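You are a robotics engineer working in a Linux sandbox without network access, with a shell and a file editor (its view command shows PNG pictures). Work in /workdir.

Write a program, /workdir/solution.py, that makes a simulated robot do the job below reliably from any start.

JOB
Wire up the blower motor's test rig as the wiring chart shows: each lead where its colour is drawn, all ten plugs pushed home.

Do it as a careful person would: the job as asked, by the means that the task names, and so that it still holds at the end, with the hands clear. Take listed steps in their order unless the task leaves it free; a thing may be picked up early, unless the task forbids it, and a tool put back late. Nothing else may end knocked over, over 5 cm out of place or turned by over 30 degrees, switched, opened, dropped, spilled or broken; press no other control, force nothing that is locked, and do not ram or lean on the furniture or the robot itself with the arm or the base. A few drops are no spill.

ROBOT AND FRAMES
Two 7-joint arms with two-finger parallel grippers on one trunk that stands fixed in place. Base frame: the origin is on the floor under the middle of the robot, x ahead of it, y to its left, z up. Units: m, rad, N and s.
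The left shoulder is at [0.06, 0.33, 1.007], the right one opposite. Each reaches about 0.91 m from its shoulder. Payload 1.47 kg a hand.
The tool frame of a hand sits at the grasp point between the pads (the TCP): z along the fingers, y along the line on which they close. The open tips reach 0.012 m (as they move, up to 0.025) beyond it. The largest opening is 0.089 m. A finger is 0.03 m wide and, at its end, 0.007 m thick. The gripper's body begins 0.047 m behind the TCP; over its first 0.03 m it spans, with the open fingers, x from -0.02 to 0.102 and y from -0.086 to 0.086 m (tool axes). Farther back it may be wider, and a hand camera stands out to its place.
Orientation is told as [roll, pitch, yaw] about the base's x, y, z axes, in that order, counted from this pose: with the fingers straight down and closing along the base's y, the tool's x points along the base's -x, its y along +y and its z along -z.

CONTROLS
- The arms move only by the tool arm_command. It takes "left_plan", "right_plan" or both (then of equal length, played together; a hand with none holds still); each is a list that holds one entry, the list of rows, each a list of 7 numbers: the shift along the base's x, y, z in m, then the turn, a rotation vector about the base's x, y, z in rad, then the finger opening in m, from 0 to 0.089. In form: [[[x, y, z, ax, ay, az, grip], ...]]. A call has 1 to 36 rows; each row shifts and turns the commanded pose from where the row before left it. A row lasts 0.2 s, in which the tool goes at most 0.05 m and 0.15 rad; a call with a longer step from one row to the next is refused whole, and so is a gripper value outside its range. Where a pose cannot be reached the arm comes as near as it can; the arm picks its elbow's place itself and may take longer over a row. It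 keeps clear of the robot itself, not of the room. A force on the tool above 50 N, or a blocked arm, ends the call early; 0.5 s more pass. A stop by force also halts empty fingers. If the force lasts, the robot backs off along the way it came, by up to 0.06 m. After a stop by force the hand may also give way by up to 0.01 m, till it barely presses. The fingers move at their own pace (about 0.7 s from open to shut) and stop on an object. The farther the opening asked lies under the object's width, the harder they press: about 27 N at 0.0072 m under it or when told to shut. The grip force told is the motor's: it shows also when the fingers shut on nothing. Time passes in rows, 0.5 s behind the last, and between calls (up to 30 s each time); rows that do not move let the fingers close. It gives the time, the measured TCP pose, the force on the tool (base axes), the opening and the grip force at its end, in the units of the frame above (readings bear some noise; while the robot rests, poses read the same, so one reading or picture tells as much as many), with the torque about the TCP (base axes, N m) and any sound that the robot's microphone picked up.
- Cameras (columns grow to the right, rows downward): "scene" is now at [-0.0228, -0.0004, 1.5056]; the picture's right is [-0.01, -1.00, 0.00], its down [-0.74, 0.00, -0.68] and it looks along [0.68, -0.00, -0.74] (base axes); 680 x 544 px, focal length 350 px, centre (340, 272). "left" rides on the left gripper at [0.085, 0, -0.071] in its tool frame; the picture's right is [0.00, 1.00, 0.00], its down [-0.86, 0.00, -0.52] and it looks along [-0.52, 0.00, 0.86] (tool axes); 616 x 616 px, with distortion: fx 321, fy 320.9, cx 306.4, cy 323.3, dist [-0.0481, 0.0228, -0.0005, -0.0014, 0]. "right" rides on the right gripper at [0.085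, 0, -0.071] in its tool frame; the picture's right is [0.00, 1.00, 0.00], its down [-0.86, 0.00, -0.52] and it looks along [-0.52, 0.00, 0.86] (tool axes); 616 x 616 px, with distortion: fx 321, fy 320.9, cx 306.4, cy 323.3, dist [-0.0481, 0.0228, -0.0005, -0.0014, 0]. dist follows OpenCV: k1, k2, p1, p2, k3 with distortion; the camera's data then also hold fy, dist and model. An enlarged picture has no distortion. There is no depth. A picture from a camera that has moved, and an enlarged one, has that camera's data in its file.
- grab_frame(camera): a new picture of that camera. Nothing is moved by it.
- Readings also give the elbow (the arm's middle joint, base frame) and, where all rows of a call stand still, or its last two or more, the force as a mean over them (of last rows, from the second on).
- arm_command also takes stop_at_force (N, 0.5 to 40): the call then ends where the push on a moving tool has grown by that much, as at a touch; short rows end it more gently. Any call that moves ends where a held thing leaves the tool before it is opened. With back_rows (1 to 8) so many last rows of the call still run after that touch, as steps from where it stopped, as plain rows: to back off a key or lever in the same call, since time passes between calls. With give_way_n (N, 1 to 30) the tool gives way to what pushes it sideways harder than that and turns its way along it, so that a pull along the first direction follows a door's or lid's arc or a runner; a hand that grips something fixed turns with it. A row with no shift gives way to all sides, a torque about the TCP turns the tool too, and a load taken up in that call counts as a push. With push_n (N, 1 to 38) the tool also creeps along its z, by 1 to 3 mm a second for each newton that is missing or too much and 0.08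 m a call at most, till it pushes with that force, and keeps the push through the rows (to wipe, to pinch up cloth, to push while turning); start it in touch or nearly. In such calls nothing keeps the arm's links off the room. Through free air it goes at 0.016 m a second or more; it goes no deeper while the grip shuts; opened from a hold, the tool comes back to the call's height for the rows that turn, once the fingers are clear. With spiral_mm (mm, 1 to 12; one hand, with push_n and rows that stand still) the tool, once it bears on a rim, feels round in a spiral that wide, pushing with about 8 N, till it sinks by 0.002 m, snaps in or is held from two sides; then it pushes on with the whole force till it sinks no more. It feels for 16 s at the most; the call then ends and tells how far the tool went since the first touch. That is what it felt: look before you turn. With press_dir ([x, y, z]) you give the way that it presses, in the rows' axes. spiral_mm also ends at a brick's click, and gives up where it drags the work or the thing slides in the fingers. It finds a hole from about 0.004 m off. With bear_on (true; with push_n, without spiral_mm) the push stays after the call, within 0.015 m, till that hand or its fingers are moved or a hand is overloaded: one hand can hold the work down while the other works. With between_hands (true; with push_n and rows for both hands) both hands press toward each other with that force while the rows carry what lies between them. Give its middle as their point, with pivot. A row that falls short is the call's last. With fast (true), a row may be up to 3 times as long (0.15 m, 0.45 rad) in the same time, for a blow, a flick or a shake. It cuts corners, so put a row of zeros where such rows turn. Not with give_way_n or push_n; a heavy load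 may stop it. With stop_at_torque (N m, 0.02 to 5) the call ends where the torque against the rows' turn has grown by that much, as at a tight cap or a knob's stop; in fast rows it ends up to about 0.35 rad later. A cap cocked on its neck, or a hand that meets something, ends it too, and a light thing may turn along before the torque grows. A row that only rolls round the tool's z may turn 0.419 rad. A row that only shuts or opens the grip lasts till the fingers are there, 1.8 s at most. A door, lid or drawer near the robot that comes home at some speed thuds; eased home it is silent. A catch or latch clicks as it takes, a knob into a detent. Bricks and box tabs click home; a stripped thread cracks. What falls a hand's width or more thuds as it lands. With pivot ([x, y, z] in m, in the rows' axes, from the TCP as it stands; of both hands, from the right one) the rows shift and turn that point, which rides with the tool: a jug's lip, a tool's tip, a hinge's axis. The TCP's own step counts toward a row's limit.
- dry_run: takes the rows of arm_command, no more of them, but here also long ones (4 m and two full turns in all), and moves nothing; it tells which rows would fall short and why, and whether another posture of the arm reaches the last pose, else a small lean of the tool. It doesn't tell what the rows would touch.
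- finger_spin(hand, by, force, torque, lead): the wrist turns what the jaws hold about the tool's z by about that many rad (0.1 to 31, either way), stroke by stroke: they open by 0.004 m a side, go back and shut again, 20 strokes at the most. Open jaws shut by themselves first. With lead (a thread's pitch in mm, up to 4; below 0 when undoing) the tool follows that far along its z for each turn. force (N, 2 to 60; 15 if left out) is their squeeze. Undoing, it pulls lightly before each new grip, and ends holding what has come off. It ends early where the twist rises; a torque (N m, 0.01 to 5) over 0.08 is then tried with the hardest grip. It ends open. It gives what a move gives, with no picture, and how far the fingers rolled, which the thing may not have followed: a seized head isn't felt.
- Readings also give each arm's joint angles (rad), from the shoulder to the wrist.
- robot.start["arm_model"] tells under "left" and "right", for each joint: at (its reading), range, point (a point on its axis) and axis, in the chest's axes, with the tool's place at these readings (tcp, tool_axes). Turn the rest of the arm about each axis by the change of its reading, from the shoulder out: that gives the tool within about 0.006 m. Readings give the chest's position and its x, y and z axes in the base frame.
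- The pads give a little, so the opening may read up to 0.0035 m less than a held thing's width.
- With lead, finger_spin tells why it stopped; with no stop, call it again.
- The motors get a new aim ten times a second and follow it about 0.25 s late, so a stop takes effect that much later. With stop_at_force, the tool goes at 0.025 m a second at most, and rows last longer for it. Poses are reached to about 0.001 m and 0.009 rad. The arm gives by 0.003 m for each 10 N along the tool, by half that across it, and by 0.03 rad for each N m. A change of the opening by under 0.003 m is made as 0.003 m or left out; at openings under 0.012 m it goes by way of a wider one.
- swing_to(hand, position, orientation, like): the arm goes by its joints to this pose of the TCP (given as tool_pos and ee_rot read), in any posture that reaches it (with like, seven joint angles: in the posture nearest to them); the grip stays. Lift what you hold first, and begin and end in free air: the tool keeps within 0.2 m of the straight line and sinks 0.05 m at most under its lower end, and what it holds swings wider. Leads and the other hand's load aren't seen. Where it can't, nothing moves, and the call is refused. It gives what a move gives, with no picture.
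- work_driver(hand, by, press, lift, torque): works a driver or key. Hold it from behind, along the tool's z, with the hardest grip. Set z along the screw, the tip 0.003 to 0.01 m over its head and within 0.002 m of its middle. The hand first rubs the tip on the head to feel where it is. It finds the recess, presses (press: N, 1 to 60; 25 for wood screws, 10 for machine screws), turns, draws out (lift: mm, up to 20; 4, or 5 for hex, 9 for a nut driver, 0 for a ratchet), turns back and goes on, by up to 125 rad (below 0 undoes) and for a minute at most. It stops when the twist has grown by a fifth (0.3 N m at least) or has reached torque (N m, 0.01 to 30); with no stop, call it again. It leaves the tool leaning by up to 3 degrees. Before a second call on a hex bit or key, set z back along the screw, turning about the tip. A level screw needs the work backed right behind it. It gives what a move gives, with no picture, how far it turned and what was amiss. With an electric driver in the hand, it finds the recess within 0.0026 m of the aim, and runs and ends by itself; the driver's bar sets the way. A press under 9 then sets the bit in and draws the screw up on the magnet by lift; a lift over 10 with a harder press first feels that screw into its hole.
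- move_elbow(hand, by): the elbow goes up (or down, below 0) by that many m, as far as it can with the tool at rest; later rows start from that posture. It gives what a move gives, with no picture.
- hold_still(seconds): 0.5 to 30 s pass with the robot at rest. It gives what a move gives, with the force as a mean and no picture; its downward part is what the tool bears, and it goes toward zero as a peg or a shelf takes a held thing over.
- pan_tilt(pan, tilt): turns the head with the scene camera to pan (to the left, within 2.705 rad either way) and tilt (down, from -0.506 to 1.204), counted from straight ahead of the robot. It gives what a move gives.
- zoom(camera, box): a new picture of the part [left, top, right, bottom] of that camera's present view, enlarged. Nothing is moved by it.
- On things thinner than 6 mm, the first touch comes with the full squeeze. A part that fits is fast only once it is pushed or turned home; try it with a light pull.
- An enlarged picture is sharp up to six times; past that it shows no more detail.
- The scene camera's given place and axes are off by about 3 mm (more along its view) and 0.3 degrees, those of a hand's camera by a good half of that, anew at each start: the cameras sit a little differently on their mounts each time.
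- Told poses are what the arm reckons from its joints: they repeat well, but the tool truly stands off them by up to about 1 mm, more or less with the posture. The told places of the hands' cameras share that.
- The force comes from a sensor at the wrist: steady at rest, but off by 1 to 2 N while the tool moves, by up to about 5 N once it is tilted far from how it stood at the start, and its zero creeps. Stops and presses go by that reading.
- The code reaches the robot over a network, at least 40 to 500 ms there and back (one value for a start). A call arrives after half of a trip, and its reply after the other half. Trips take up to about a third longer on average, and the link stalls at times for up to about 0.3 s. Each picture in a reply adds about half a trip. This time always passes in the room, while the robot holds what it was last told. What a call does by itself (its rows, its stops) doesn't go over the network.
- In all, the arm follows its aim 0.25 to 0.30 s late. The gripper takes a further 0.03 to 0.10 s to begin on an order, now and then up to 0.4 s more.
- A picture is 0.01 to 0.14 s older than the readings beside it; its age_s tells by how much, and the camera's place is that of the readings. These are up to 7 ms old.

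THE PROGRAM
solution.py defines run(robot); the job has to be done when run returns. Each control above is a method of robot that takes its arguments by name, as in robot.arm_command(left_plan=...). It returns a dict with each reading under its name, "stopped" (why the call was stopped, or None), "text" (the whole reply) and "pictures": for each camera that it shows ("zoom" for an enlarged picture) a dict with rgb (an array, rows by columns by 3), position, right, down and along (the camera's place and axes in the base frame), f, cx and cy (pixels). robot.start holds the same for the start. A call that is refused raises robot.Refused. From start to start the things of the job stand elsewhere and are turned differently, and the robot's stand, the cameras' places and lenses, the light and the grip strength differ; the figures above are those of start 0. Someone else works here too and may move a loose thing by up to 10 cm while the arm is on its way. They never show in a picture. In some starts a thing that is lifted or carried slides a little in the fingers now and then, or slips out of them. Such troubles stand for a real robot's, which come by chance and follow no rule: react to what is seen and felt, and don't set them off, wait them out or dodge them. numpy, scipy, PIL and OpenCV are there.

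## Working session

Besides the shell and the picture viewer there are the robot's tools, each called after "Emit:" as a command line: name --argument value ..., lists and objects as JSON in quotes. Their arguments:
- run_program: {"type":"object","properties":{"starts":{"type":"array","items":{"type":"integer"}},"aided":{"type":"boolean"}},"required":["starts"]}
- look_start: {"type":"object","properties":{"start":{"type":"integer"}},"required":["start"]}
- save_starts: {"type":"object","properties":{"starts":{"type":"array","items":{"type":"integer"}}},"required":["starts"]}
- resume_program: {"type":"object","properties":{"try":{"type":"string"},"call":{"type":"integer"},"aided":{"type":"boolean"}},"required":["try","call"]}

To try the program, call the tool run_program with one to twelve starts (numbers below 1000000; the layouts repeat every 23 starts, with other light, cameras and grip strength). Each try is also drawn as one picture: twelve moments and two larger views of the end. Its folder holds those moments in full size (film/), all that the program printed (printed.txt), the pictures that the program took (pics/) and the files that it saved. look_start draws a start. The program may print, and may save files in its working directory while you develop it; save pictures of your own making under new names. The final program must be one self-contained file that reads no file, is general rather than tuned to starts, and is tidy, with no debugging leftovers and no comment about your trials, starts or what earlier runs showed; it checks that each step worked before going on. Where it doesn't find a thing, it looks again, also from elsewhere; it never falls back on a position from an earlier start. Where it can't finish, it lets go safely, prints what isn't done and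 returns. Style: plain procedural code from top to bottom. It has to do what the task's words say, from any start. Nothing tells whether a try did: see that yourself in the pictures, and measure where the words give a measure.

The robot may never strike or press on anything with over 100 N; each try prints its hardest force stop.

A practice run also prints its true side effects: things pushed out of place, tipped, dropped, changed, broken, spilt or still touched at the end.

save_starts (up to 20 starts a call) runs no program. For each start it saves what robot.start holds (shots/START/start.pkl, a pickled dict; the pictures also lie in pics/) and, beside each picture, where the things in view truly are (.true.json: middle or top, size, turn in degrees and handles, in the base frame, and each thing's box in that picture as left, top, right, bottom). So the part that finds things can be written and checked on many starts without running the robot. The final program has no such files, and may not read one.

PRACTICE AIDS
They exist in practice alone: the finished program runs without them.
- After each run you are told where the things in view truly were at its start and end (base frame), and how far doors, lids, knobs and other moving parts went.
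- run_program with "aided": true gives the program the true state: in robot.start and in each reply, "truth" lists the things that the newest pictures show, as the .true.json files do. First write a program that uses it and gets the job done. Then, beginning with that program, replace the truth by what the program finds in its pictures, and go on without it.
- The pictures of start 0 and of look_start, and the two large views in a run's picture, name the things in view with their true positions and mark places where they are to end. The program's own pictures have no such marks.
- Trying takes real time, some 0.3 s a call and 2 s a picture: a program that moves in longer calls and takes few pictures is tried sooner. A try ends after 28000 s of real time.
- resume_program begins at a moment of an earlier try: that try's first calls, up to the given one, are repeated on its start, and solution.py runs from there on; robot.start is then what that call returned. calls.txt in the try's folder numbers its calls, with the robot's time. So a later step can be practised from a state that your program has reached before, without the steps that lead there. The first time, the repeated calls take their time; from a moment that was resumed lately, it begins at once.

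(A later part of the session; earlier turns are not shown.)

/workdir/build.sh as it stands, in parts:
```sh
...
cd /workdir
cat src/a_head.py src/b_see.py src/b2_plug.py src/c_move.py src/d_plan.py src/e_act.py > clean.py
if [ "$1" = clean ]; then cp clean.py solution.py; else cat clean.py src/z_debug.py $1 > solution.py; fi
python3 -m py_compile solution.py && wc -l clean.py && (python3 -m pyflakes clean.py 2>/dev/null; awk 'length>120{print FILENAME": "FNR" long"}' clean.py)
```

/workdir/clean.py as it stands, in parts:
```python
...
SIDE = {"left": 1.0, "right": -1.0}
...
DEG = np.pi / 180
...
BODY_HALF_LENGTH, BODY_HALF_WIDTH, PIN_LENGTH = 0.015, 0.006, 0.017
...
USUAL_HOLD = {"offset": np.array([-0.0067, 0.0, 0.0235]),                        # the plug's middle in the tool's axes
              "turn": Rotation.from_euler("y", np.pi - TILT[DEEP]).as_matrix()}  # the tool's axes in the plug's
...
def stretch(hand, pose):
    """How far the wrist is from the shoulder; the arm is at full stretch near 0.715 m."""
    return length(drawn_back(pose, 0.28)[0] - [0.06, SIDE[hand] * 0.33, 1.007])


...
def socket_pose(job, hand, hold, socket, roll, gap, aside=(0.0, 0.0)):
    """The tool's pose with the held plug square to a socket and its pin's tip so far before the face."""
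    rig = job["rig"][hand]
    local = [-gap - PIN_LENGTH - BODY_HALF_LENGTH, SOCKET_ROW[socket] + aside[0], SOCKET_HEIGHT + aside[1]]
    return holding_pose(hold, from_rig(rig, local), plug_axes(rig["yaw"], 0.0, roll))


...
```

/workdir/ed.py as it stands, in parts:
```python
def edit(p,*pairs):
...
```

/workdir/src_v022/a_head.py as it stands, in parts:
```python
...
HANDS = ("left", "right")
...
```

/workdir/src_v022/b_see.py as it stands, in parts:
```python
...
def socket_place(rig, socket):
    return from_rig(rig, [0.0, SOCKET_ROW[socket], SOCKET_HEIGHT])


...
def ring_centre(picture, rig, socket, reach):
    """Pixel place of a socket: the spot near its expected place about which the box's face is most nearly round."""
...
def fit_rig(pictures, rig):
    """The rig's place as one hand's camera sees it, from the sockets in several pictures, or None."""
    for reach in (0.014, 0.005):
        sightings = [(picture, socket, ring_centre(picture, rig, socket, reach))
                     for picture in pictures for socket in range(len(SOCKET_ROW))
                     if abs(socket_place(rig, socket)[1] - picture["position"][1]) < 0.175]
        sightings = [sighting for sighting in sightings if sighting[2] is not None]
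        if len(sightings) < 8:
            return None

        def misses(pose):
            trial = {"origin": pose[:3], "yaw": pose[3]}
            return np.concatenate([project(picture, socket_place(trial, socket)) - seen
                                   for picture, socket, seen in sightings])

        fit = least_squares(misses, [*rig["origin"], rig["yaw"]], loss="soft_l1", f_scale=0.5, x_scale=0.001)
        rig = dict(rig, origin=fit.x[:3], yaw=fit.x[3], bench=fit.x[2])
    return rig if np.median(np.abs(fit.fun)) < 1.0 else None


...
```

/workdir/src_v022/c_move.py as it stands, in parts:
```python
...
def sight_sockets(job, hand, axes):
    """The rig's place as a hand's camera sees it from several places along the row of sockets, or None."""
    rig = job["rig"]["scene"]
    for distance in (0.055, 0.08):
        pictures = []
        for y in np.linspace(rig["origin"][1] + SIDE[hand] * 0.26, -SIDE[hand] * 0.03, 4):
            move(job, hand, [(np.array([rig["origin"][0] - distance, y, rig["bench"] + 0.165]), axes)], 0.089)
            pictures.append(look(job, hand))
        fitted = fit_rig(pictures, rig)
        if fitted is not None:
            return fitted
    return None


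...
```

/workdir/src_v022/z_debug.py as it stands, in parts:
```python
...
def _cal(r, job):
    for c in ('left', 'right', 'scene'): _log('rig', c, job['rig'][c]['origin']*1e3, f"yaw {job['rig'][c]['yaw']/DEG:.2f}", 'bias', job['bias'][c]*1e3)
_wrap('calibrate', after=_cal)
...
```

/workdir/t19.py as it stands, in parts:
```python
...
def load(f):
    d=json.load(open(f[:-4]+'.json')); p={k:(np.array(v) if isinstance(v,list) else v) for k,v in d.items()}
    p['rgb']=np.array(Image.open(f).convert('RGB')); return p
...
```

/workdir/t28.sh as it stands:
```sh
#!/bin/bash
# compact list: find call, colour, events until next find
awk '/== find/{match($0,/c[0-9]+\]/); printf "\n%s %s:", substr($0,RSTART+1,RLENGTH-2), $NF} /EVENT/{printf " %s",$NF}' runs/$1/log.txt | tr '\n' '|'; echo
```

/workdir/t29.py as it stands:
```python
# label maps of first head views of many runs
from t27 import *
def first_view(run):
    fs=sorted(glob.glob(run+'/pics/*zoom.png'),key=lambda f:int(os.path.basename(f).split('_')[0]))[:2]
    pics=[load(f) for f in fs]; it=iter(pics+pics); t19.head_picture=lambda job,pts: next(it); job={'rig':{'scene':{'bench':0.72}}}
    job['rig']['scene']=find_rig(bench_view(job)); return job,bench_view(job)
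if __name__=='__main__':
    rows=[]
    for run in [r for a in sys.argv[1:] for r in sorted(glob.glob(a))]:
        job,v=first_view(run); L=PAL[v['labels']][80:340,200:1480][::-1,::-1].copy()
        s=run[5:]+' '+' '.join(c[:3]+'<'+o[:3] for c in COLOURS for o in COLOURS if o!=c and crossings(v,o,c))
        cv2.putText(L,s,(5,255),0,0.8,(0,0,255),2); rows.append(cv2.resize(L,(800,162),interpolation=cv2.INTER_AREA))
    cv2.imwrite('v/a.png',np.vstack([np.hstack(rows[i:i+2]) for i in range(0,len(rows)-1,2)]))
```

View /workdir/v/a.png

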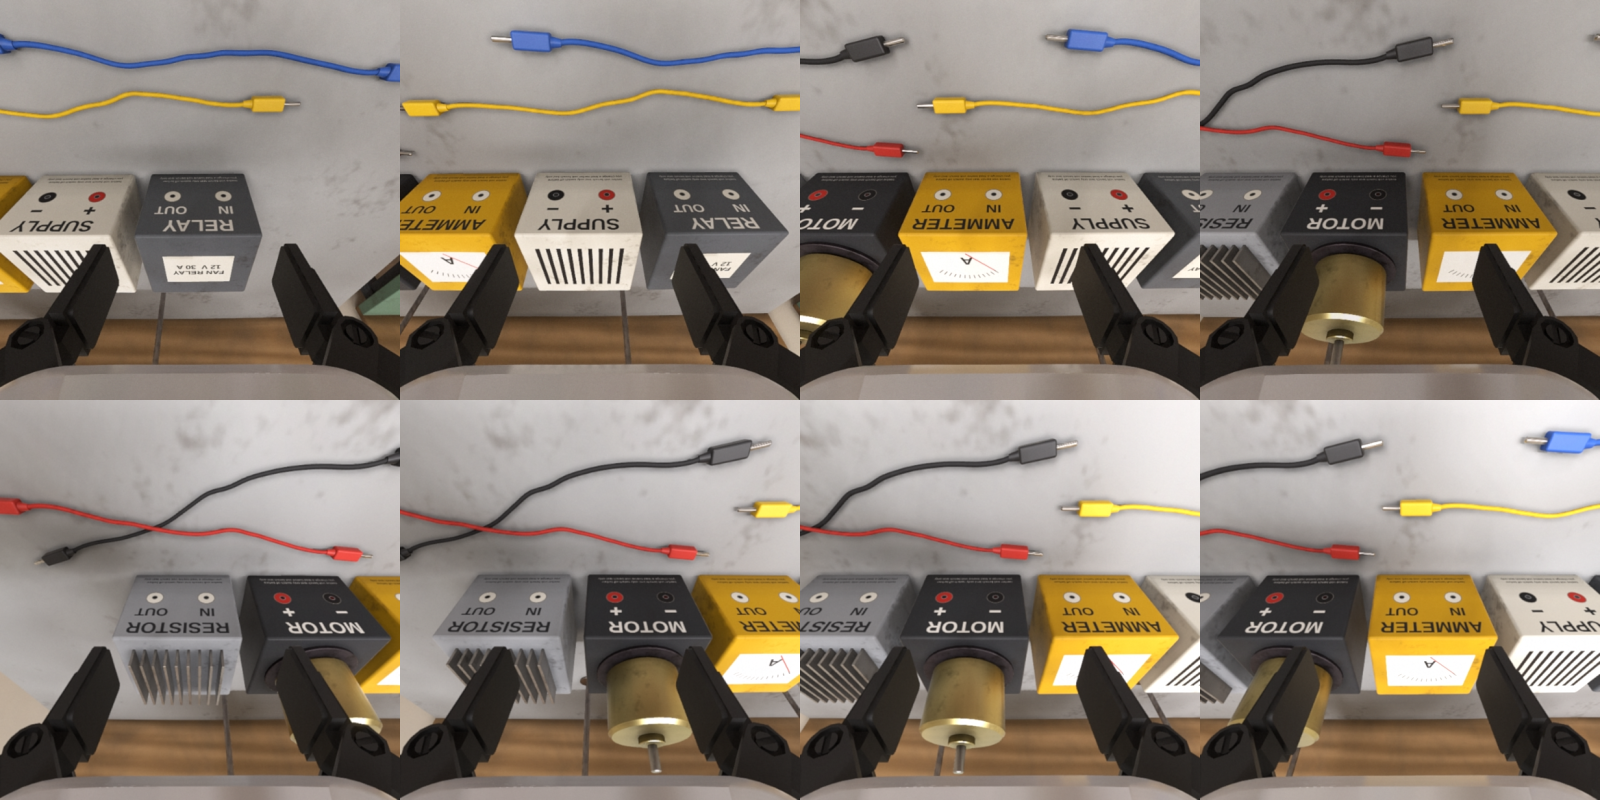

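```bash
cd /workdir; cat t19.py | head -30; cat > t34.py <<'E'
from t29 import *
np.set_printoptions(precision=1,suppress=True,linewidth=200)
for run in [r for a in sys.argv[1:] for r in sorted(glob.glob(a))]:
    job,v=first_view(run); rig=job['rig']['scene']; s=f"{run[5:]} {rig['origin']*1e3} ap {rig['apron']*1e3:.0f}"
    for h in HANDS:
        fs=sorted(glob.glob(run+f'/pics/*{h}.png'),key=lambda f:int(os.path.basename(f).split('_')[0]))[1:5]
        P=[load(f) for f in fs]; r=fit_rig(P,rig)
        n=[sum(ring_centre(p,g,k,reach) is not None for p in P for k in range(10) if abs(socket_place(g,k)[1]-p['position'][1])<0.175) for g,reach in ((rig,0.014),(r or rig,0.005))]
        s+=f" | {r and r['origin']*1e3} {n}"
    print(s)
E
python3 t34.py 'runs/022_*' 'runs/019_*'
```

```text
# head views of a run, laid flat: python3 t19.py run:i,j,k run2:...   (indices into the list of bench views)
exec(open('clean.py').read())
import pickle,glob,sys,json,os
from PIL import Image
def load(f):
    d=json.load(open(f[:-4]+'.json')); p={k:(np.array(v) if isinstance(v,list) else v) for k,v in d.items()}
    p['rgb']=np.array(Image.open(f).convert('RGB')); return p
def head_pairs(run):
    fs=sorted(glob.glob(run+'/pics/*zoom.png'),key=lambda f:int(os.path.basename(f).split('_')[0]))
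    fs=[f for f in fs if json.load(open(f[:-4]+'.json'))['position'][2]>1.3]
    n=lambda f:int(os.path.basename(f).split('_')[0]); out=[]; i=0
    while i<len(fs)-1:
        if n(fs[i+1])==n(fs[i])+1: out.append((fs[i],fs[i+1])); i+=2
        else: i+=1
    return out
def flat(pair,cell=0.0015):
    pts=lattice(np.arange(0.76,0.46,-cell),np.arange(0.62,-0.58,-cell),[0.72])
    (a,sa),(b,sb)=(resample(load(f),pts) for f in pair)
    return np.where(sa[...,None],a,b).astype(np.uint8)[...,::-1].copy()
if __name__=='__main__':
    ims=[]
    for a in sys.argv[1:]:
        run,idx=a.split(':'); P=head_pairs('runs/'+run)
        for i in (map(int,idx.split(',')) if idx else range(2,len(P))):
            im=flat(P[i]); cv2.putText(im,f"{run} #{i} p{os.path.basename(P[i][0]).split('_')[0]}",(5,15),0,0.5,(0,0,255),1); ims.append(im)
    if len(ims)%2: ims.append(ims[0]*0)
    cv2.imwrite('v/a.png',np.vstack([np.hstack(ims[i:i+2]) for i in range(0,len(ims),2)]))
022_start47 [691.  -80.5 720. ] ap 224 | [690.5 -88.4 717.8] [19, 20] | [691.4 -88.8 717. ] [21, 21]
022_start48 [691.   12.5 720. ] ap 223 | [690.1  11.3 720. ] [19, 19] | [688.8   7.6 722.4] [19, 19]
022_start49 [683.   11.5 720. ] ap 223 | [689.5   8.3 719.9] [19, 19] | [691.5   7.8 718.3] [19, 19]
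022_start50 [686.  -86.5 720. ] ap 223 | [691.9 -89.2 717.7] [20, 20] | [688.4 -90.4 724. ] [21, 21]
022_start52 [686.   61.5 720. ] ap 223 | [690.1  58.4 719.3] [20, 20] | [688.6  60.1 720.5] [19, 19]
022_start53 [689.  112.5 720. ] ap 223 | [686.1 108.9 722.2] [22, 22] | [691.7 109.  719.7] [20, 20]
022_start54 [699. 116. 720.] ap 225 | [688.4 107.5 722.2] [14, 22] | [686.6 112.2 723.8] [18, 20]
022_start55 [701.  68. 720.] ap 227 | None [3, 0] | None [2, 0]
022_start56 [687.    8.5 720. ] ap 223 | [689.9   8.  719.1] [19, 19] | [690.1   5.1 719.2] [19, 19]
022_start57 [694.   63.5 720. ] ap 225 | [688.9  61.6 718.8] [20, 20] | [692.2  56.8 718.6] [19, 19]
022_start61 [688.   17.5 720. ] ap 223 | [688.5  10.3 719.9] [19, 19] | [688.3  10.4 723.6] [20, 19]
022_start63 [698.   14.5 720. ] ap 225 | [690.4   9.6 720.7] [17, 19] | [689.3  11.  720.9] [18, 19]
019_start12 [689.  -91.5 720. ] ap 222 | [692.2 -89.1 718.5] [20, 20] | [687.2 -90.1 720.3] [22, 21]
019_start13 [693.  11. 720.] ap 224 | [688.   10.6 719.2] [19, 19] | [689.1  10.  718.7] [19, 19]
019_start14 [686.   13.5 720. ] ap 224 | [689.2  10.4 719.1] [19, 19] | [690.8   8.1 722.3] [19, 19]
019_start16 [682.   8. 720.] ap 222 | [691.7  11.7 719.6] [18, 19] | [689.7   8.9 724.7] [19, 19]
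019_start18 [691.    2.5 720. ] ap 223 | [687.3   6.3 721.6] [19, 19] | [689.5  11.  719.7] [18, 19]
019_start19 [691.  65. 720.] ap 224 | [690.1  58.6 721.7] [20, 19] | [692.4  60.1 718.5] [19, 19]
019_start20 [692.  11. 720.] ap 225 | [688.5  11.9 719.3] [19, 19] | [688.    9.8 720.2] [19, 19]
019_start4 [688. -85. 720.] ap 223 | [687.6 -90.1 722.1] [20, 20] | [690.2 -88.4 718. ] [21, 21]
```

```bash
cd /workdir; python3 - <<'E'
from ed import edit
edit('c_move.py',('''        fitted = fit_rig(pictures, rig)
        if fitted is not None:
            return fitted
''','''        for error in (0.0, 0.01, -0.01, 0.02, -0.02):
            fitted = fit_rig(pictures, dict(rig, origin=rig["origin"] - error * X))
            if fitted is not None:
                return fitted
'''))
edit('b_see.py',("if len(sightings) < 8:","if len(sightings) < 10:"))
edit('z_debug.py',("    for c in ('left', 'right', 'scene'): _log","    for c in ('left', 'right', 'scene')[:3*r]: _log"))
E
./build.sh; ./t28.sh 022_start57; awk '/EVENT yel4R/{f=1} /EVENT bla3L/{f=0} f' runs/022_start57/log.txt | grep -v "      f \|socket \|swing\|find\|seating_grip.*None\|short" | cut -c1-185 | head -48
```

```text
1272 clean.py
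|35 x: yel1L|77 x: look|87 x: yel4R|127 x: stuck red2RFAIL|201 x: red2LFAIL|225 x: red2LFAIL|249 x: red2RFAIL|273 x: look|283 x: red2RFAIL|307 x: look|317 x: look|327 x: lost|337 x: bla3L|381 x: bla6L|420 x: look|430 x: look|440 x: cable9FAIL|461 x: look|471 x: look|481 x: blu7L|527 x: blu9R|564 x: gre5R|607 x: look|617 x: missed missed missed gre8L push2 check9|730 x: look|740 x: look|750 x: look|760 x: cable9|781 x: shiftFAIL|802 x: look|812 x: look|822 x: look|832 x: NOWAY check9|856 x: look|866 x: look|876 x: look|886 x: NOWAY check9
[ 241.1 c124] EVENT yel4R
[ 246.3 c128] seating_grip right red 2 right [ 601.8 -253.5  748.5] rpy [  0. -10. -95.] op 20 fl 1 off [-6.9 23.6] roll 25 dry 0
[ 246.3 c128] approach right red [ 600.8 -264.3  726.5] yaw -95 pitch 0 ERR [-2.4 -1.8  0.5] 3 0  behind 0 rank (2, 0) 360 (2, array([604.7,  21.1]), 37)
[ 257.1 c134] refined red [ 600.9 -264.4  726.3] yaw -98 pitch 0 seen 1.00 bare 0.00 ERR [-2.3 -1.8  0.3] -0 0
[ 257.1 c135] seating_grip right red 2 right [ 602.5 -253.6  748.5] rpy [  0.  -10.  -98.2] op 20 fl 1 off [-6.9 23.8] roll 25 dry 0
[ 265.5 c139] take True gap 0.0119
[ 267.1 c141] hold [-7.2 -0.  23.5] pitch -0.0 -> [-7.1 -2.2 23. ] pitch 0.6  true off [-4.8 -0.3 23. ] pitch 0
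[ 323.7 c149] hold [-7.2 -0.  23.5] pitch -10.4 -> [-6.2 -2.3 22.8] pitch -8.4  true off [-4.6  1.  23.6] pitch -8
[ 383.9 c192] feed stuck
[ 383.9 c192] EVENT stuck
[ 388.6 c195]    ! arm_command row 1 (right hand): the held thing left the tool; th None (array([629.4, 208.2, 797.6]), [0.1, 0.3, 0.1], 0.0)
[ 391.0 c197] EVENT red2RFAIL
[ 400.1 c202] seating_grip left red 2 left [529.8  52.1 748.8] rpy [  0. -10. -40.] op 20 fl 1 off [-6.9 23.9] roll -0 dry 0
[ 400.1 c202] approach left red [538.2  45.1 726.5] yaw -40 pitch 0 ERR [-2.6 -1.7  0.5] 3 0  behind 0 rank (2, 0) 197 (2, array([594.4, 496.1]), 9)
[ 409.8 c208] refined red [540.5  49.6 726.6] yaw -43 pitch 0 seen 1.00 bare 0.00 ERR [-0.3  2.9  0.6] 0 0
[ 409.8 c209] seating_grip left red 2 left [532.4  57.  748.8] rpy [ -0.  -10.  -42.6] op 20 fl 1 off [-6.9 23.8] roll -0 dry 0
[ 418.1 c213] take True gap 0.0119
[ 419.7 c215] hold [-6.7 -0.  24.2] pitch 0.3 -> [-8.   1.8 25.1] pitch 0.5  true off [-9.3 -0.5 25.3] pitch 0
[ 432.1 c217]    ! arm_command row 6 (left hand): the force on the tool changed by  None (array([ 559.8,   12.9, 1008.1]), [0.6, 2.0, -2.9], 0.0119)
[ 433.9 c218]    ! arm_command row 1 (left hand): the force on the tool changed by  None (array([ 564.7,   11.6, 1018.4]), [1.3, 4.0, -5.3], 0.0119)
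[ 449.1 c222] EVENT red2LFAIL
[ 453.6 c226] seating_grip left red 2 left [593.1  -0.3 748.8] rpy [  0.  -10.    1.2] op 20 fl 1 off [-6.9 23.9] roll -0 dry 0
[ 453.6 c226] approach left red [604.   -0.  726.5] yaw 1 pitch 0 ERR [-0.5 -2.5 -1.5] -3 0  behind 0 rank (2, 0) 217 (2, array([594.4, 496.1]), 9)
[ 463.9 c232] refined red [603.4   4.2 726.6] yaw 3 pitch 0 seen 1.00 bare 0.00 ERR [-1.2  1.7 -1.4] -1 0
[ 463.9 c233] seating_grip left red 2 left [592.5   3.6 748.8] rpy [  0.  -10.    2.8] op 20 fl 1 off [-6.9 23.8] roll -0 dry 0
[ 472.3 c237] take True gap 0.0123
[ 473.9 c239] hold [-7.7  0.  23.8] pitch -0.1 -> [-9.3  2.  23.9] pitch -1.3  true off [-10.1  -0.1  23.8] pitch -2
[ 486.2 c241]    ! arm_command row 6 (left hand): the force on the tool changed by  None (array([ 585.1,    9.1, 1012.8]), [0.9, 3.2, -4.4], 0.0123)
[ 487.9 c242]    ! arm_command row 1 (left hand): the force on the tool changed by  None (array([ 587.7,   12.9, 1023.2]), [1.2, 4.4, -6.2], 0.0123)
[ 502.9 c246] EVENT red2LFAIL
[ 507.4 c250] seating_grip right red 2 right [595.1  -5.4 748.5] rpy [  0.  -10.   10.2] op 20 fl 1 off [-6.9 23.6] roll 25 dry 0
[ 507.4 c250] approach right red [605.9  -3.4 726.5] yaw 10 pitch 0 ERR [-1.  -3.1 -1.5] -6 0  behind 0 rank (2, 0) 229 (2, array([604.7,  21.1]), 37)
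[ 516.9 c256] refined red [609.5  -3.2 726.3] yaw 16 pitch 0 seen 0.99 bare 0.00 ERR [ 2.7 -2.9 -1.7] 0 0
[ 516.9 c257] seating_grip right red 2 right [599.1  -6.3 748.5] rpy [  0.  -10.   16.3] op 20 fl 1 off [-6.9 23.8] roll 25 dry 0
[ 525.1 c261] take True gap 0.0164
[ 526.7 c263] hold [-6.6 -0.  23.4] pitch -0.1 -> [-14.2  -2.2  27.4] pitch 0.7  true off [-6.  -0.  21.4] pitch 0
[ 539.3 c265]    ! arm_command row 6 (right hand): the force on the tool changed by None (array([ 585.4,   17.6, 1023. ]), [1.0, 2.8, -3.4], 0.0123)
[ 541.1 c266]    ! arm_command row 1 (right hand): the force on the tool changed by None (array([ 585. ,   20.6, 1035.2]), [1.6, 4.6, -5.6], 0.0123)
[ 556.5 c270] EVENT red2RFAIL
[ 560.5 c274] seating_grip left red 2 left [605.7  11.6 748.8] rpy [  0.  -10.   17.9] op 20 fl 1 off [-6.9 23.9] roll -0 dry 0
[ 560.5 c274] approach left red [616.1  14.9 726.5] yaw 18 pitch 0 ERR [ 4.8 -3.1 -8.7] -3 15  behind 0 rank (2, 0) 209 (2, array([594.4, 496.1]), 9)
[ 571.9 c280] refined red [608.6  18.3 735.8] yaw 24 pitch -13 seen 1.00 bare 0.00 ERR [-2.8  0.3  0.6] 3 2
[ 571.9 c280] EVENT look
[ 577.6 c284] seating_grip right red 2 right [605.8  11.6 748.5] rpy [ -0.  -10.   17.8] op 20 fl 1 off [-6.9 23.6] roll 25 dry 0
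[ 577.6 c284] approach right red [616.1  14.9 726.5] yaw 18 pitch 0 ERR [ 4.8 -3.2 -8.7] -3 15  behind 0 rank (2, 0) 237 (2, array([604.7,  21.1]), 37)
[ 588.9 c290] refined red [613.2  15.4 736.2] yaw 25 pitch -11 seen 0.98 bare 0.00 ERR [ 1.9 -2.6  1. ] 4 4
[ 588.9 c291] seating_grip right red 2 right [603.6  11.1 754.2] rpy [-0.   1.2 34.7] op 25 fl 1 off [-10.8  17.8] roll 25 dry 0
[ 597.8 c295] take True gap 0.0123
```

```bash
cd /workdir; awk '/c149\]/{f=1} /c198\]/{f=0} f' runs/022_start57/log.txt | cut -c9-150 | awk 'NR<14 || NR%4==0 || NR>40'; echo; awk '/EVENT stuck/{exit} {a[NR]=$0} END{for(i=NR-42;i<NR;i+=3) print a[i]}' runs/022_start53/log.txt | cut -c9-150; grep -A14 "EVENT stuck" runs/022_start53/log.txt | cut -c9-150
```

```text
c149] hold [-7.2 -0.  23.5] pitch -10.4 -> [-6.2 -2.3 22.8] pitch -8.4  true off [-4.6  1.  23.6] pitch -8
c153]       f [-1.8  1.1 -0.3] F [ 0.  -0.1 -0.1] T [-0.01, 0.02, 0.01] true d-1.5 p1 y0 off[-4.9  0.4 24. ]
c154]       f [ 0.7  1.3 -0.5] F [-1.2 -1.5 -0.9] T [-0.07, 0.09, -0.03] true d1.5 p1 y0 off[-5.4  0.4 24. ]
c155]       f [ 1.4  1.2 -0.8] F [-7.4 -5.5  1. ] T [-0.15, 0.15, -0.12] true d1.5 p0 y0 off[-4.8 -0.2 23.3]
c156]       f [ 3.7  1.  -0.6] F [-1.2 -0.3 -2.3] T [-0.09, 0.15, 0.01] true d4.5 p0 y0 off[-5.5 -0.  23.6]
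c157]       f [ 5.2  1.1 -0.8] F [-5.2 -2.9 -0.4] T [-0.14, 0.15, -0.07] true d5.5 p0 y0 off[-5.  -0.  23.3]
c158]       f [ 8.   0.8 -0.8] F [-2.7  0.1 -1.3] T [-0.08, 0.12, 0.02] true d8.5 p0 y0 off[-5.2  0.3 23.5]
c159]       f [10.   0.8 -0.6] F [-3.7  0.5  0.2] T [-0.04, 0.12, 0.07] true d10.5 p0 y0 off[-5.1  0.2 23.7]
c160]       f [10.4  0.9 -0.6] F [-3.4  1.8  0.1] T [-0.02, 0.11, 0.11] true d10.5 p1 y1 off[-4.8  0.1 23.7]
c161]       f [10.4  0.9 -0.6] F [-3.4  1.5  0. ] T [0.01, 0.12, 0.11] true d10.5 p1 y1 off[-4.8  0.1 23.7]
c162]       f [10.6  0.8 -0.6] F [-5.   2.5  1. ] T [0.01, 0.13, 0.16] true d10.5 p1 y1 off[-4.6  0.2 23.7]
c163]       f [11.   0.6 -0.7] F [-5.6  3.7  1.9] T [0.01, 0.11, 0.19] true d11.5 p1 y1 off[-5.2  0.4 23.7]
c164]       f [11.1  0.7 -0.7] F [-5.5  3.9  2. ] T [0.02, 0.06, 0.19] true d11.5 p1 y1 off[-5.1  0.4 23.7]
c167]       f [11.   0.6 -0.8] F [-4.6  4.9  0.7] T [0.04, 0.09, 0.22] true d11.5 p1 y1 off[-5.2  0.5 23.7]
c171]       f [11.8  0.8 -0.8] F [-10.9   0.2   1.2] T [-0.05, 0.21, 0.12] true d12.5 p1 y0 off[-5.4  0.3 23.6]
c175]       f [12.4  0.7 -0.8] F [-12.3   1.4   0.7] T [0.0, 0.24, 0.17] true d12.5 p1 y1 off[-4.8  0.5 23.6]
c179]       f [12.5  0.8 -0.8] F [-10.3   5.3  -0.2] T [0.06, 0.26, 0.25] true d12.5 p1 y1 off[-4.7  0.5 23.6]
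c183]       f [12.6  0.7 -0.8] F [-9.   5.5 -0.1] T [0.08, 0.27, 0.28] true d12.5 p1 y1 off[-4.6  0.6 23.5]
c187]       f [12.6  0.7 -0.8] F [-6.3  8.7 -1.2] T [0.1, 0.28, 0.3] true d12.5 p1 y1 off[-4.6  0.6 23.6]
c191]       f [12.6  0.6 -0.8] F [-12.5   4.    0.7] T [0.04, 0.29, 0.27] true d12.5 p0 y1 off[-4.6  0.5 23.5]
c192]       f [12.7  0.7 -0.7] F [-11.9   6.   -0.1] T [0.08, 0.3, 0.31] true d12.5 p0 y1 off[-4.5  0.6 23.6]
c192] feed stuck
c192] EVENT stuck
c193]    move short right at [657.3 210.1 786.1] aim [644.2 211.4 785.3] [0.557, 1.26, 0.311, 0.764, -0.023, 0.738, -2.513]
c194]    move short right at [651.6 207.4 790.3] aim [644.2 210.1 786.1] [0.545, 1.18, 0.302, 0.913, -0.028, 0.649, -2.485]
c195]    ! arm_command row 1 (right hand): the held thing left the tool; th None (array([629.4, 208.2, 797.6]), [0.1, 0.3, 0.1], 0.0)
c197] EVENT red2RFAIL

c57] hold [-6.2 -0.  23.5] pitch -11.2 -> [-7.9  1.2 23.9] pitch -7.3  true off [-6.   2.8 22.5] pitch -7
c63]       f [ 3.   0.9 -0.5] F [-4.  -1.8  0.5] T [-0.01, -0.06, -0.07] true d4.5 p0 y0 off[-6.5  1.8 22.1]
c66]       f [ 6.9  0.8 -0.5] F [-3.5  0.8  0.8] T [0.01, -0.11, 0.0] true d8.5 p0 y0 off[-6.6  2.  22.1]
c69]       f [ 7.4  0.6 -0.3] F [-3.5  2.4  0.7] T [0.04, -0.06, 0.09] true d9.5 p0 y0 off[-7.   2.3 22.4]
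c72]       f [ 8.3  0.7 -0.3] F [-2.3  5.2  0.2] T [0.12, -0.06, 0.18] true d10.5 p1 y1 off[-7.1  2.2 22.4]
c75]       f [ 8.4  0.7 -0.3] F [-3.6  3.9  1.9] T [0.06, -0.09, 0.14] true d10.5 p1 y0 off[-7.   2.2 22.5]
c78]       f [8.9 0.4 0. ] F [-5.6  3.5  0.2] T [0.03, 0.0, 0.14] true d10.5 p1 y1 off[-6.5  2.2 22.8]
c81]       f [9.4 0.3 0. ] F [-7.3  3.4  2.7] T [0.1, -0.06, 0.17] true d11.5 p1 y0 off[-7.   2.4 22.9]
c84]       f [ 9.3  0.7 -0.3] F [-7.9  3.8  2.2] T [0.1, 0.01, 0.19] true d11.5 p1 y1 off[-7.1  2.3 22.5]
c87]       f [ 9.4  0.6 -0.2] F [-6.6  5.9  0.6] T [0.12, 0.01, 0.24] true d11.5 p1 y0 off[-7.   2.2 22.5]
c90]       f [ 9.5  0.7 -0.1] F [-6.5  5.2  1.2] T [0.12, 0.01, 0.23] true d11.5 p1 y1 off[-6.9  2.  22.5]
c93]       f [9.6 0.7 0. ] F [-5.1  7.8  0.2] T [0.17, 0.0, 0.3] true d11.5 p1 y1 off[-6.8  1.9 22.7]
c96]       f [9.6 0.7 0. ] F [-5.4  7.1  0.5] T [0.14, -0.02, 0.27] true d11.5 p1 y0 off[-6.8  1.9 22.8]
c99]       f [10.   0.7  0.4] F [-6.8  6.2  0.9] T [0.12, 0.0, 0.27] true d11.5 p1 y0 off[-6.4  1.7 23. ]
c100] EVENT stuck
c101]    move short right at [651.4 205.5 785.8] aim [644.8 207.1 784.3] [0.518, 1.264, 0.394, 0.766, -0.106, 0.784, -2.471]
c105] hold [-6.2 -0.  23.5] pitch -13.9 -> [-10.5   1.1  27.5] pitch -10.9  true off [-5.8  2.4 24.3] pitch -13
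c109]       f [-1.4  0.  -0.7] F [-1.1 -0.1  0.4] T [-0.02, -0.14, -0.06] true d-2.5 p-2 y0 off[-6.7  2.4 24. ]
c110]       f [ 0.8 -0.3 -0.8] F [-0.9 -0.2  0.3] T [0.01, -0.11, -0.03] true d-0.5 p-2 y0 off[-6.5  1.8 23.6]
c111]       f [ 2.6  0.4 -0.8] F [-2.2  1.   0.3] T [0.01, -0.07, 0.02] true d1.5 p-2 y0 off[-6.7  2.1 23.8]
c112]       f [ 4.9  1.1 -1. ] F [-2.9  1.5  0.3] T [0.03, -0.06, 0.05] true d3.5 p-2 y0 off[-6.4  1.7 23.3]
c113]       f [ 6.1  1.1 -0.7] F [-5.4  0.5  1.1] T [0.05, -0.04, 0.05] true d4.5 p-2 y0 off[-6.2  1.5 23.6]
c114]       f [ 7.5  1.4 -0.9] F [-10.   -2.6   3. ] T [-0.02, -0.03, -0.05] true d6.5 p-2 y0 off[-6.7  2.2 23.8]
c115]       f [ 7.7  1.6 -0.9] F [-16.3  -6.1   3.7] T [-0.06, 0.05, -0.12] true d6.5 p-3 y0 off[-6.6  1.9 23.8]
c116]       f [ 7.7  1.3 -0.9] F [-14.8  -4.1   2.8] T [-0.03, 0.05, -0.08] true d6.5 p-3 y0 off[-6.6  2.3 23.9]
c117]       f [ 7.8  1.3 -1. ] F [-17.1  -4.6   3.2] T [-0.1, 0.07, -0.1] true d6.5 p-3 y0 off[-6.4  2.3 24. ]
c118]       f [ 7.9  1.4 -1.1] F [-18.6  -4.4   3. ] T [-0.03, 0.08, -0.08] true d6.5 p-3 y0 off[-6.3  2.2 23.9]
c119]       f [ 8.1  1.4 -1. ] F [-12.5   1.    0.3] T [0.01, 0.13, 0.08] true d7.5 p-2 y0 off[-7.1  2.4 23.9]
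c120]       f [ 8.6  1.5 -1. ] F [-19.6  -2.6   2.5] T [-0.03, 0.14, -0.01] true d7.5 p-3 y0 off[-6.7  2.  23.7]
```

```bash
cd /workdir; cat > t35.py <<'E'
import glob,re,pickle
from clean import *
st=pickle.load(open(sorted(glob.glob('shots/*/start.pkl'))[0],'rb'))
print([np.round(j['range'],2).tolist() for j in st['arm_model']['right']['joints']] if 'joints' in st['arm_model']['right'] else st['arm_model']['right'].keys())
rows={}
for f in glob.glob('runs/01[89]_*/log.txt')+glob.glob('runs/022*/log.txt'):
    J=sorted(glob.glob(f[:-7]+'job_*'))
    if not J: continue
    job=pickle.load(open(J[0],'rb')); n=0;mx=0
    for l in open(f):
        m=re.search(r'seating_grip (\w+) (\w+) (\d) (left|right).*roll (\S+)',l)
        if m: hand,s,roll=m[1],int(m[3]),float(m[5])
        if '      f [' in l: n+=1
        if '] feed ' in l:
            p=socket_pose(job,hand,USUAL_HOLD,s,roll*DEG,-PIN_LENGTH)
            rows.setdefault((round(SIDE[hand]*socket_place(job['rig'][hand],s)[1],2),abs(roll),round(stretch(hand,p),3)),[]).append(f"{n}{l.split()[-1][0]}"); n=0
for k in sorted(rows):
    if k[2]>0.672 or k[1]>0: print(k,*rows[k])
E
python3 t35.py | sed 's/np.float64//g'
```

```text
dict_keys(['at', 'range', 'point', 'axis', 'slides', 'tcp', 'tool_axes'])
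((-0.27), 35.0, (0.7)) 31h
((-0.25), 35.0, (0.69)) 16h
((-0.25), 35.0, (0.691)) 14h
((-0.25), 35.0, (0.692)) 13h
((-0.22), 25.0, (0.7)) 40s 18h 40s
((-0.22), 30.0, (0.688)) 14h
((-0.19), 20.0, (0.695)) 13h
((-0.18), 20.0, (0.69)) 6m 7m 7m 14h 7h
((-0.17), 15.0, (0.698)) 13h
((-0.17), 15.0, (0.699)) 15h
((-0.17), 15.0, (0.7)) 17h 12h 15h
((-0.17), 20.0, (0.686)) 17h 13h 14h
((-0.17), 20.0, (0.687)) 14h 14h
((-0.16), 15.0, (0.69)) 17h
((-0.15), 15.0, (0.686)) 14h
((-0.15), 15.0, (0.687)) 14h
((-0.15), 15.0, (0.688)) 15h
((-0.15), 15.0, (0.689)) 14h
((-0.15), 15.0, (0.69)) 13h 14h 15h 16h
((-0.14), 10.0, (0.694)) 12h
((-0.13), 10.0, (0.691)) 16h
((-0.12), 5.0, (0.699)) 6m 7m 7m 13h 13h
((-0.12), 10.0, (0.685)) 13h
((-0.1), 5.0, (0.688)) 15h
((-0.1), 5.0, (0.691)) 14h
((-0.1), 5.0, (0.692)) 14h
((-0.08), 0.0, (0.696)) 14h
((-0.07), 0.0, (0.686)) 14h
((-0.07), 0.0, (0.688)) 12h 15h
((-0.06), 0.0, (0.682)) 6m 4m 6m 4m 5m 4m 17h 11h 13h
((-0.06), 0.0, (0.683)) 12h
((-0.05), 0.0, (0.675)) 14h
((-0.05), 0.0, (0.677)) 17h
((-0.05), 0.0, (0.679)) 7m 11h
```

```bash
cd /workdir; F='      f \|socket \|swing\|find\|seating_grip.*None'; grep -v "$F" runs/022_start48/log.txt | grep -B9 "EVENT yel1RFAIL" | cut -c9-185; echo; ./t28.sh 022_start54; grep -v "$F" runs/022_start54/log.txt | awk '/EVENT bla3L/{f=1} /EVENT red2L/{f=0} f' | grep -v "ing_grip\|take\|hold" | cut -c9-185;  echo; grep -v "$F" runs/022_start57/log.txt | grep -B4 -m3 "EVENT missed" | grep -v "feed\|EVENT\|short" | cut -c9-185; grep -B1 "feed missed" runs/022_start5[37]/log.txt | grep " f " | cut -c30-160;  python3 t27.py 022_start54:353,363,384,404,424,444 2>&1 | tail -1
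```

```text
c111] EVENT red0L
c115] seating_grip right yellow 1 right [554.5  46.  748.2] rpy [   0.   -10.  -100.3] op 20 fl 1 off [-6.9 23.8] roll 35 dry 0
c115] approach right yellow [552.6  35.3 726. ] yaw -100 pitch 0 ERR [-0.6  2.1  0. ] 5 0  behind 0 rank (2, 0) 376 (1, array([615.1,  22.4]), 12)
c121] refined yellow [550.   32.9 726. ] yaw -105 pitch 0 seen 1.00 bare 0.00 ERR [-3.2 -0.4  0. ] -0 0
c122] seating_grip right yellow 1 right [552.9  43.4 748.2] rpy [   0.  -10. -105.] op 20 fl 1 off [-6.9 23.8] roll 35 dry 0
c126] take True gap 0.0122
c128] hold [-6.4 -0.  23.4] pitch -0.0 -> [-5.4 -1.9 23.1] pitch -0.1  true off [-5.1  0.6 23.2] pitch 0
c136] hold [-6.4 -0.  23.4] pitch -9.9 -> [-7.  -2.4 24.3] pitch -6.3  true off [-6.1  0.6 24.3] pitch -7
c140] hold [-6.4 -0.  23.4] pitch -13.5 -> [-8.1 -1.9 26.3] pitch -8.2  true off [-6.   1.5 24.4] pitch -11
c145] EVENT yel1RFAIL

|35 x: yel4L|76 x: yel1L|112 x: gre8L|154 x: gre5L|196 x: blu9L|240 x: blu7L|283 x: bla6R|327 x: bla3L|365 x: look|375 x: cable4FAIL|396 x: shift|416 x: shift|444 x: shift|472 x: red2L|522 x: red0L check10
c361] EVENT bla3L
c366] approach left red [576.6 -78.  726.7] yaw 71 pitch 0 ERR [ -7.9 -25.6   0.7] -9 0 GUESS behind 0 rank (2, 0) 505 (2, array([613.1, 501.7]), 0)
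c372] refined red [584.7 -55.4 726.6] yaw 80 pitch 0 seen 0.56 bare 0.08 ERR [ 0.1 -3.   0.6] -0 0
c372] EVENT look
c376] approach right red [576.7 -78.1 726.7] yaw 71 pitch 0 ERR [ -7.8 -25.7   0.7] -9 0 GUESS behind 0 rank (2, 0) 1501 None
c382] refined red [584.9 -52.  726.7] yaw 81 pitch 0 seen 0.82 bare 0.06 ERR [0.4 0.4 0.7] 1 0
c384] shift to [513.9 -45.8 747.4] dry 0
c389]    ! arm_command row 5 (right hand): the force on the tool changed by None (array([516.9, -48.4, 801.7]), [2.8, -1.2, -0.3], 0.0027)
c389]    move short right at [516.9 -48.4 801.7] aim [513.9 -45.8 802.4] [-0.415, 0.864, 1.15, 1.897, -0.946, 1.049, -0.11]
c393] EVENT cable4FAIL
c397] approach right red [ 562.7 -319.   726.6] yaw -84 pitch 0 ERR [4.  7.1 0.7] -98 0  behind 0 rank (2, 0) 1505 None
c403] refined red [ 567.8 -314.1  726.7] yaw -85 pitch 0 seen 1.00 bare 0.00 ERR [ 9.1 11.9  0.7] -99 0
c405] shift to [ 528.2 -206.4  747.7] dry 0
c413] EVENT shift
c425] approach right red [ 526.3 -260.3  726.6] yaw -63 pitch 0 ERR [-8.  12.2  0.7] -155 0  behind 0 rank (2, 0) 1393 None
c431] refined red [ 531.  -254.5  726.7] yaw -63 pitch 0 seen 1.00 bare 0.00 ERR [-3.2 18.   0.7] -155 0
c433] shift to [ 542.9 -206.8  747.7] dry 0
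c441] EVENT shift
c453] approach right red [ 544.  -278.2  726.6] yaw -68 pitch 0 ERR [-5.9 12.2  0.7] -151 0  behind 0 rank (2, 0) 1430 None
c459] refined red [ 548.9 -272.3  726.7] yaw -68 pitch 0 seen 1.00 bare 0.00 ERR [-1.1 18.2  0.7] -151 0
c461] shift to [ 528.1 -209.5  747.7] dry 0
c469] EVENT shift
c478] approach left red [ 530.1 -251.9  726.6] yaw -57 pitch 0 ERR [-11.   11.3   0.7] -161 0  behind 0 rank (2, 0) 395 (2, array([613.1, 501.7]), 0)
c484] refined red [ 532.2 -248.8  726.6] yaw -58 pitch 0 seen 1.00 bare 0.00 ERR [-8.9 14.4  0.6] -162 0
c496]    ! arm_command row 9 (left hand): the force on the tool changed by  None (array([ 571.1, -314.4, 1104.7]), [0.6, 2.3, -4.1], 0.0124)
c516]    ! arm_command  snap (array([662.6, 271.1, 790.6]), [-7.6, 0.5, -0.7], 0.0124)
c517] feed home

c629] take True gap 0.0129
c631] hold [-6.9  0.  26.2] pitch 0.1 -> [-10.    1.6  28.6] pitch -1.5  true off [-8.3 -0.8 25.7] pitch -3
c635] hold [-6.9  0.  26.2] pitch -8.3 -> [-9.9  1.7 28.2] pitch -10.2  true off [-8.8 -1.  26. ] pitch -11
c649] hold [-6.9  0.  26.2] pitch -7.8 -> [-9.3  1.9 27.9] pitch -10.1  true off [-8.3 -0.3 26.3] pitch -11
8.5 c503]       f [0.6 0.5 0.1] F [-15.    0.6   4.4] T [0.03, 0.13, 0.04] true d0.5 p2 y0 off[-9.8  0.7 23.3]
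0.4 c644]       f [ 3.2 -1.8 -0.5] F [-15.6   5.    0.5] T [-0.05, 0.12, 0.07] true d0.5 p-2 y0 off[-9.1 -0.9 26.2]
6.1 c659]       f [ 2.6 -3.  -0.8] F [-19.3   5.6   1.2] T [0.01, 0.15, 0.11] true d-0.5 p-2 y-1 off[-8.2 -0.8 25.5]
0.8 c670]       f [ 2.9 -3.6  1.4] F [-17.5   4.6   0.9] T [-0.02, 0.13, 0.08] true d0.5 p-1 y-1 off[-8.9  0.3 26.2]
FileNotFoundError: [Errno 2] No such file or directory: 'runs/022_start54/job_0353.pkl'
```

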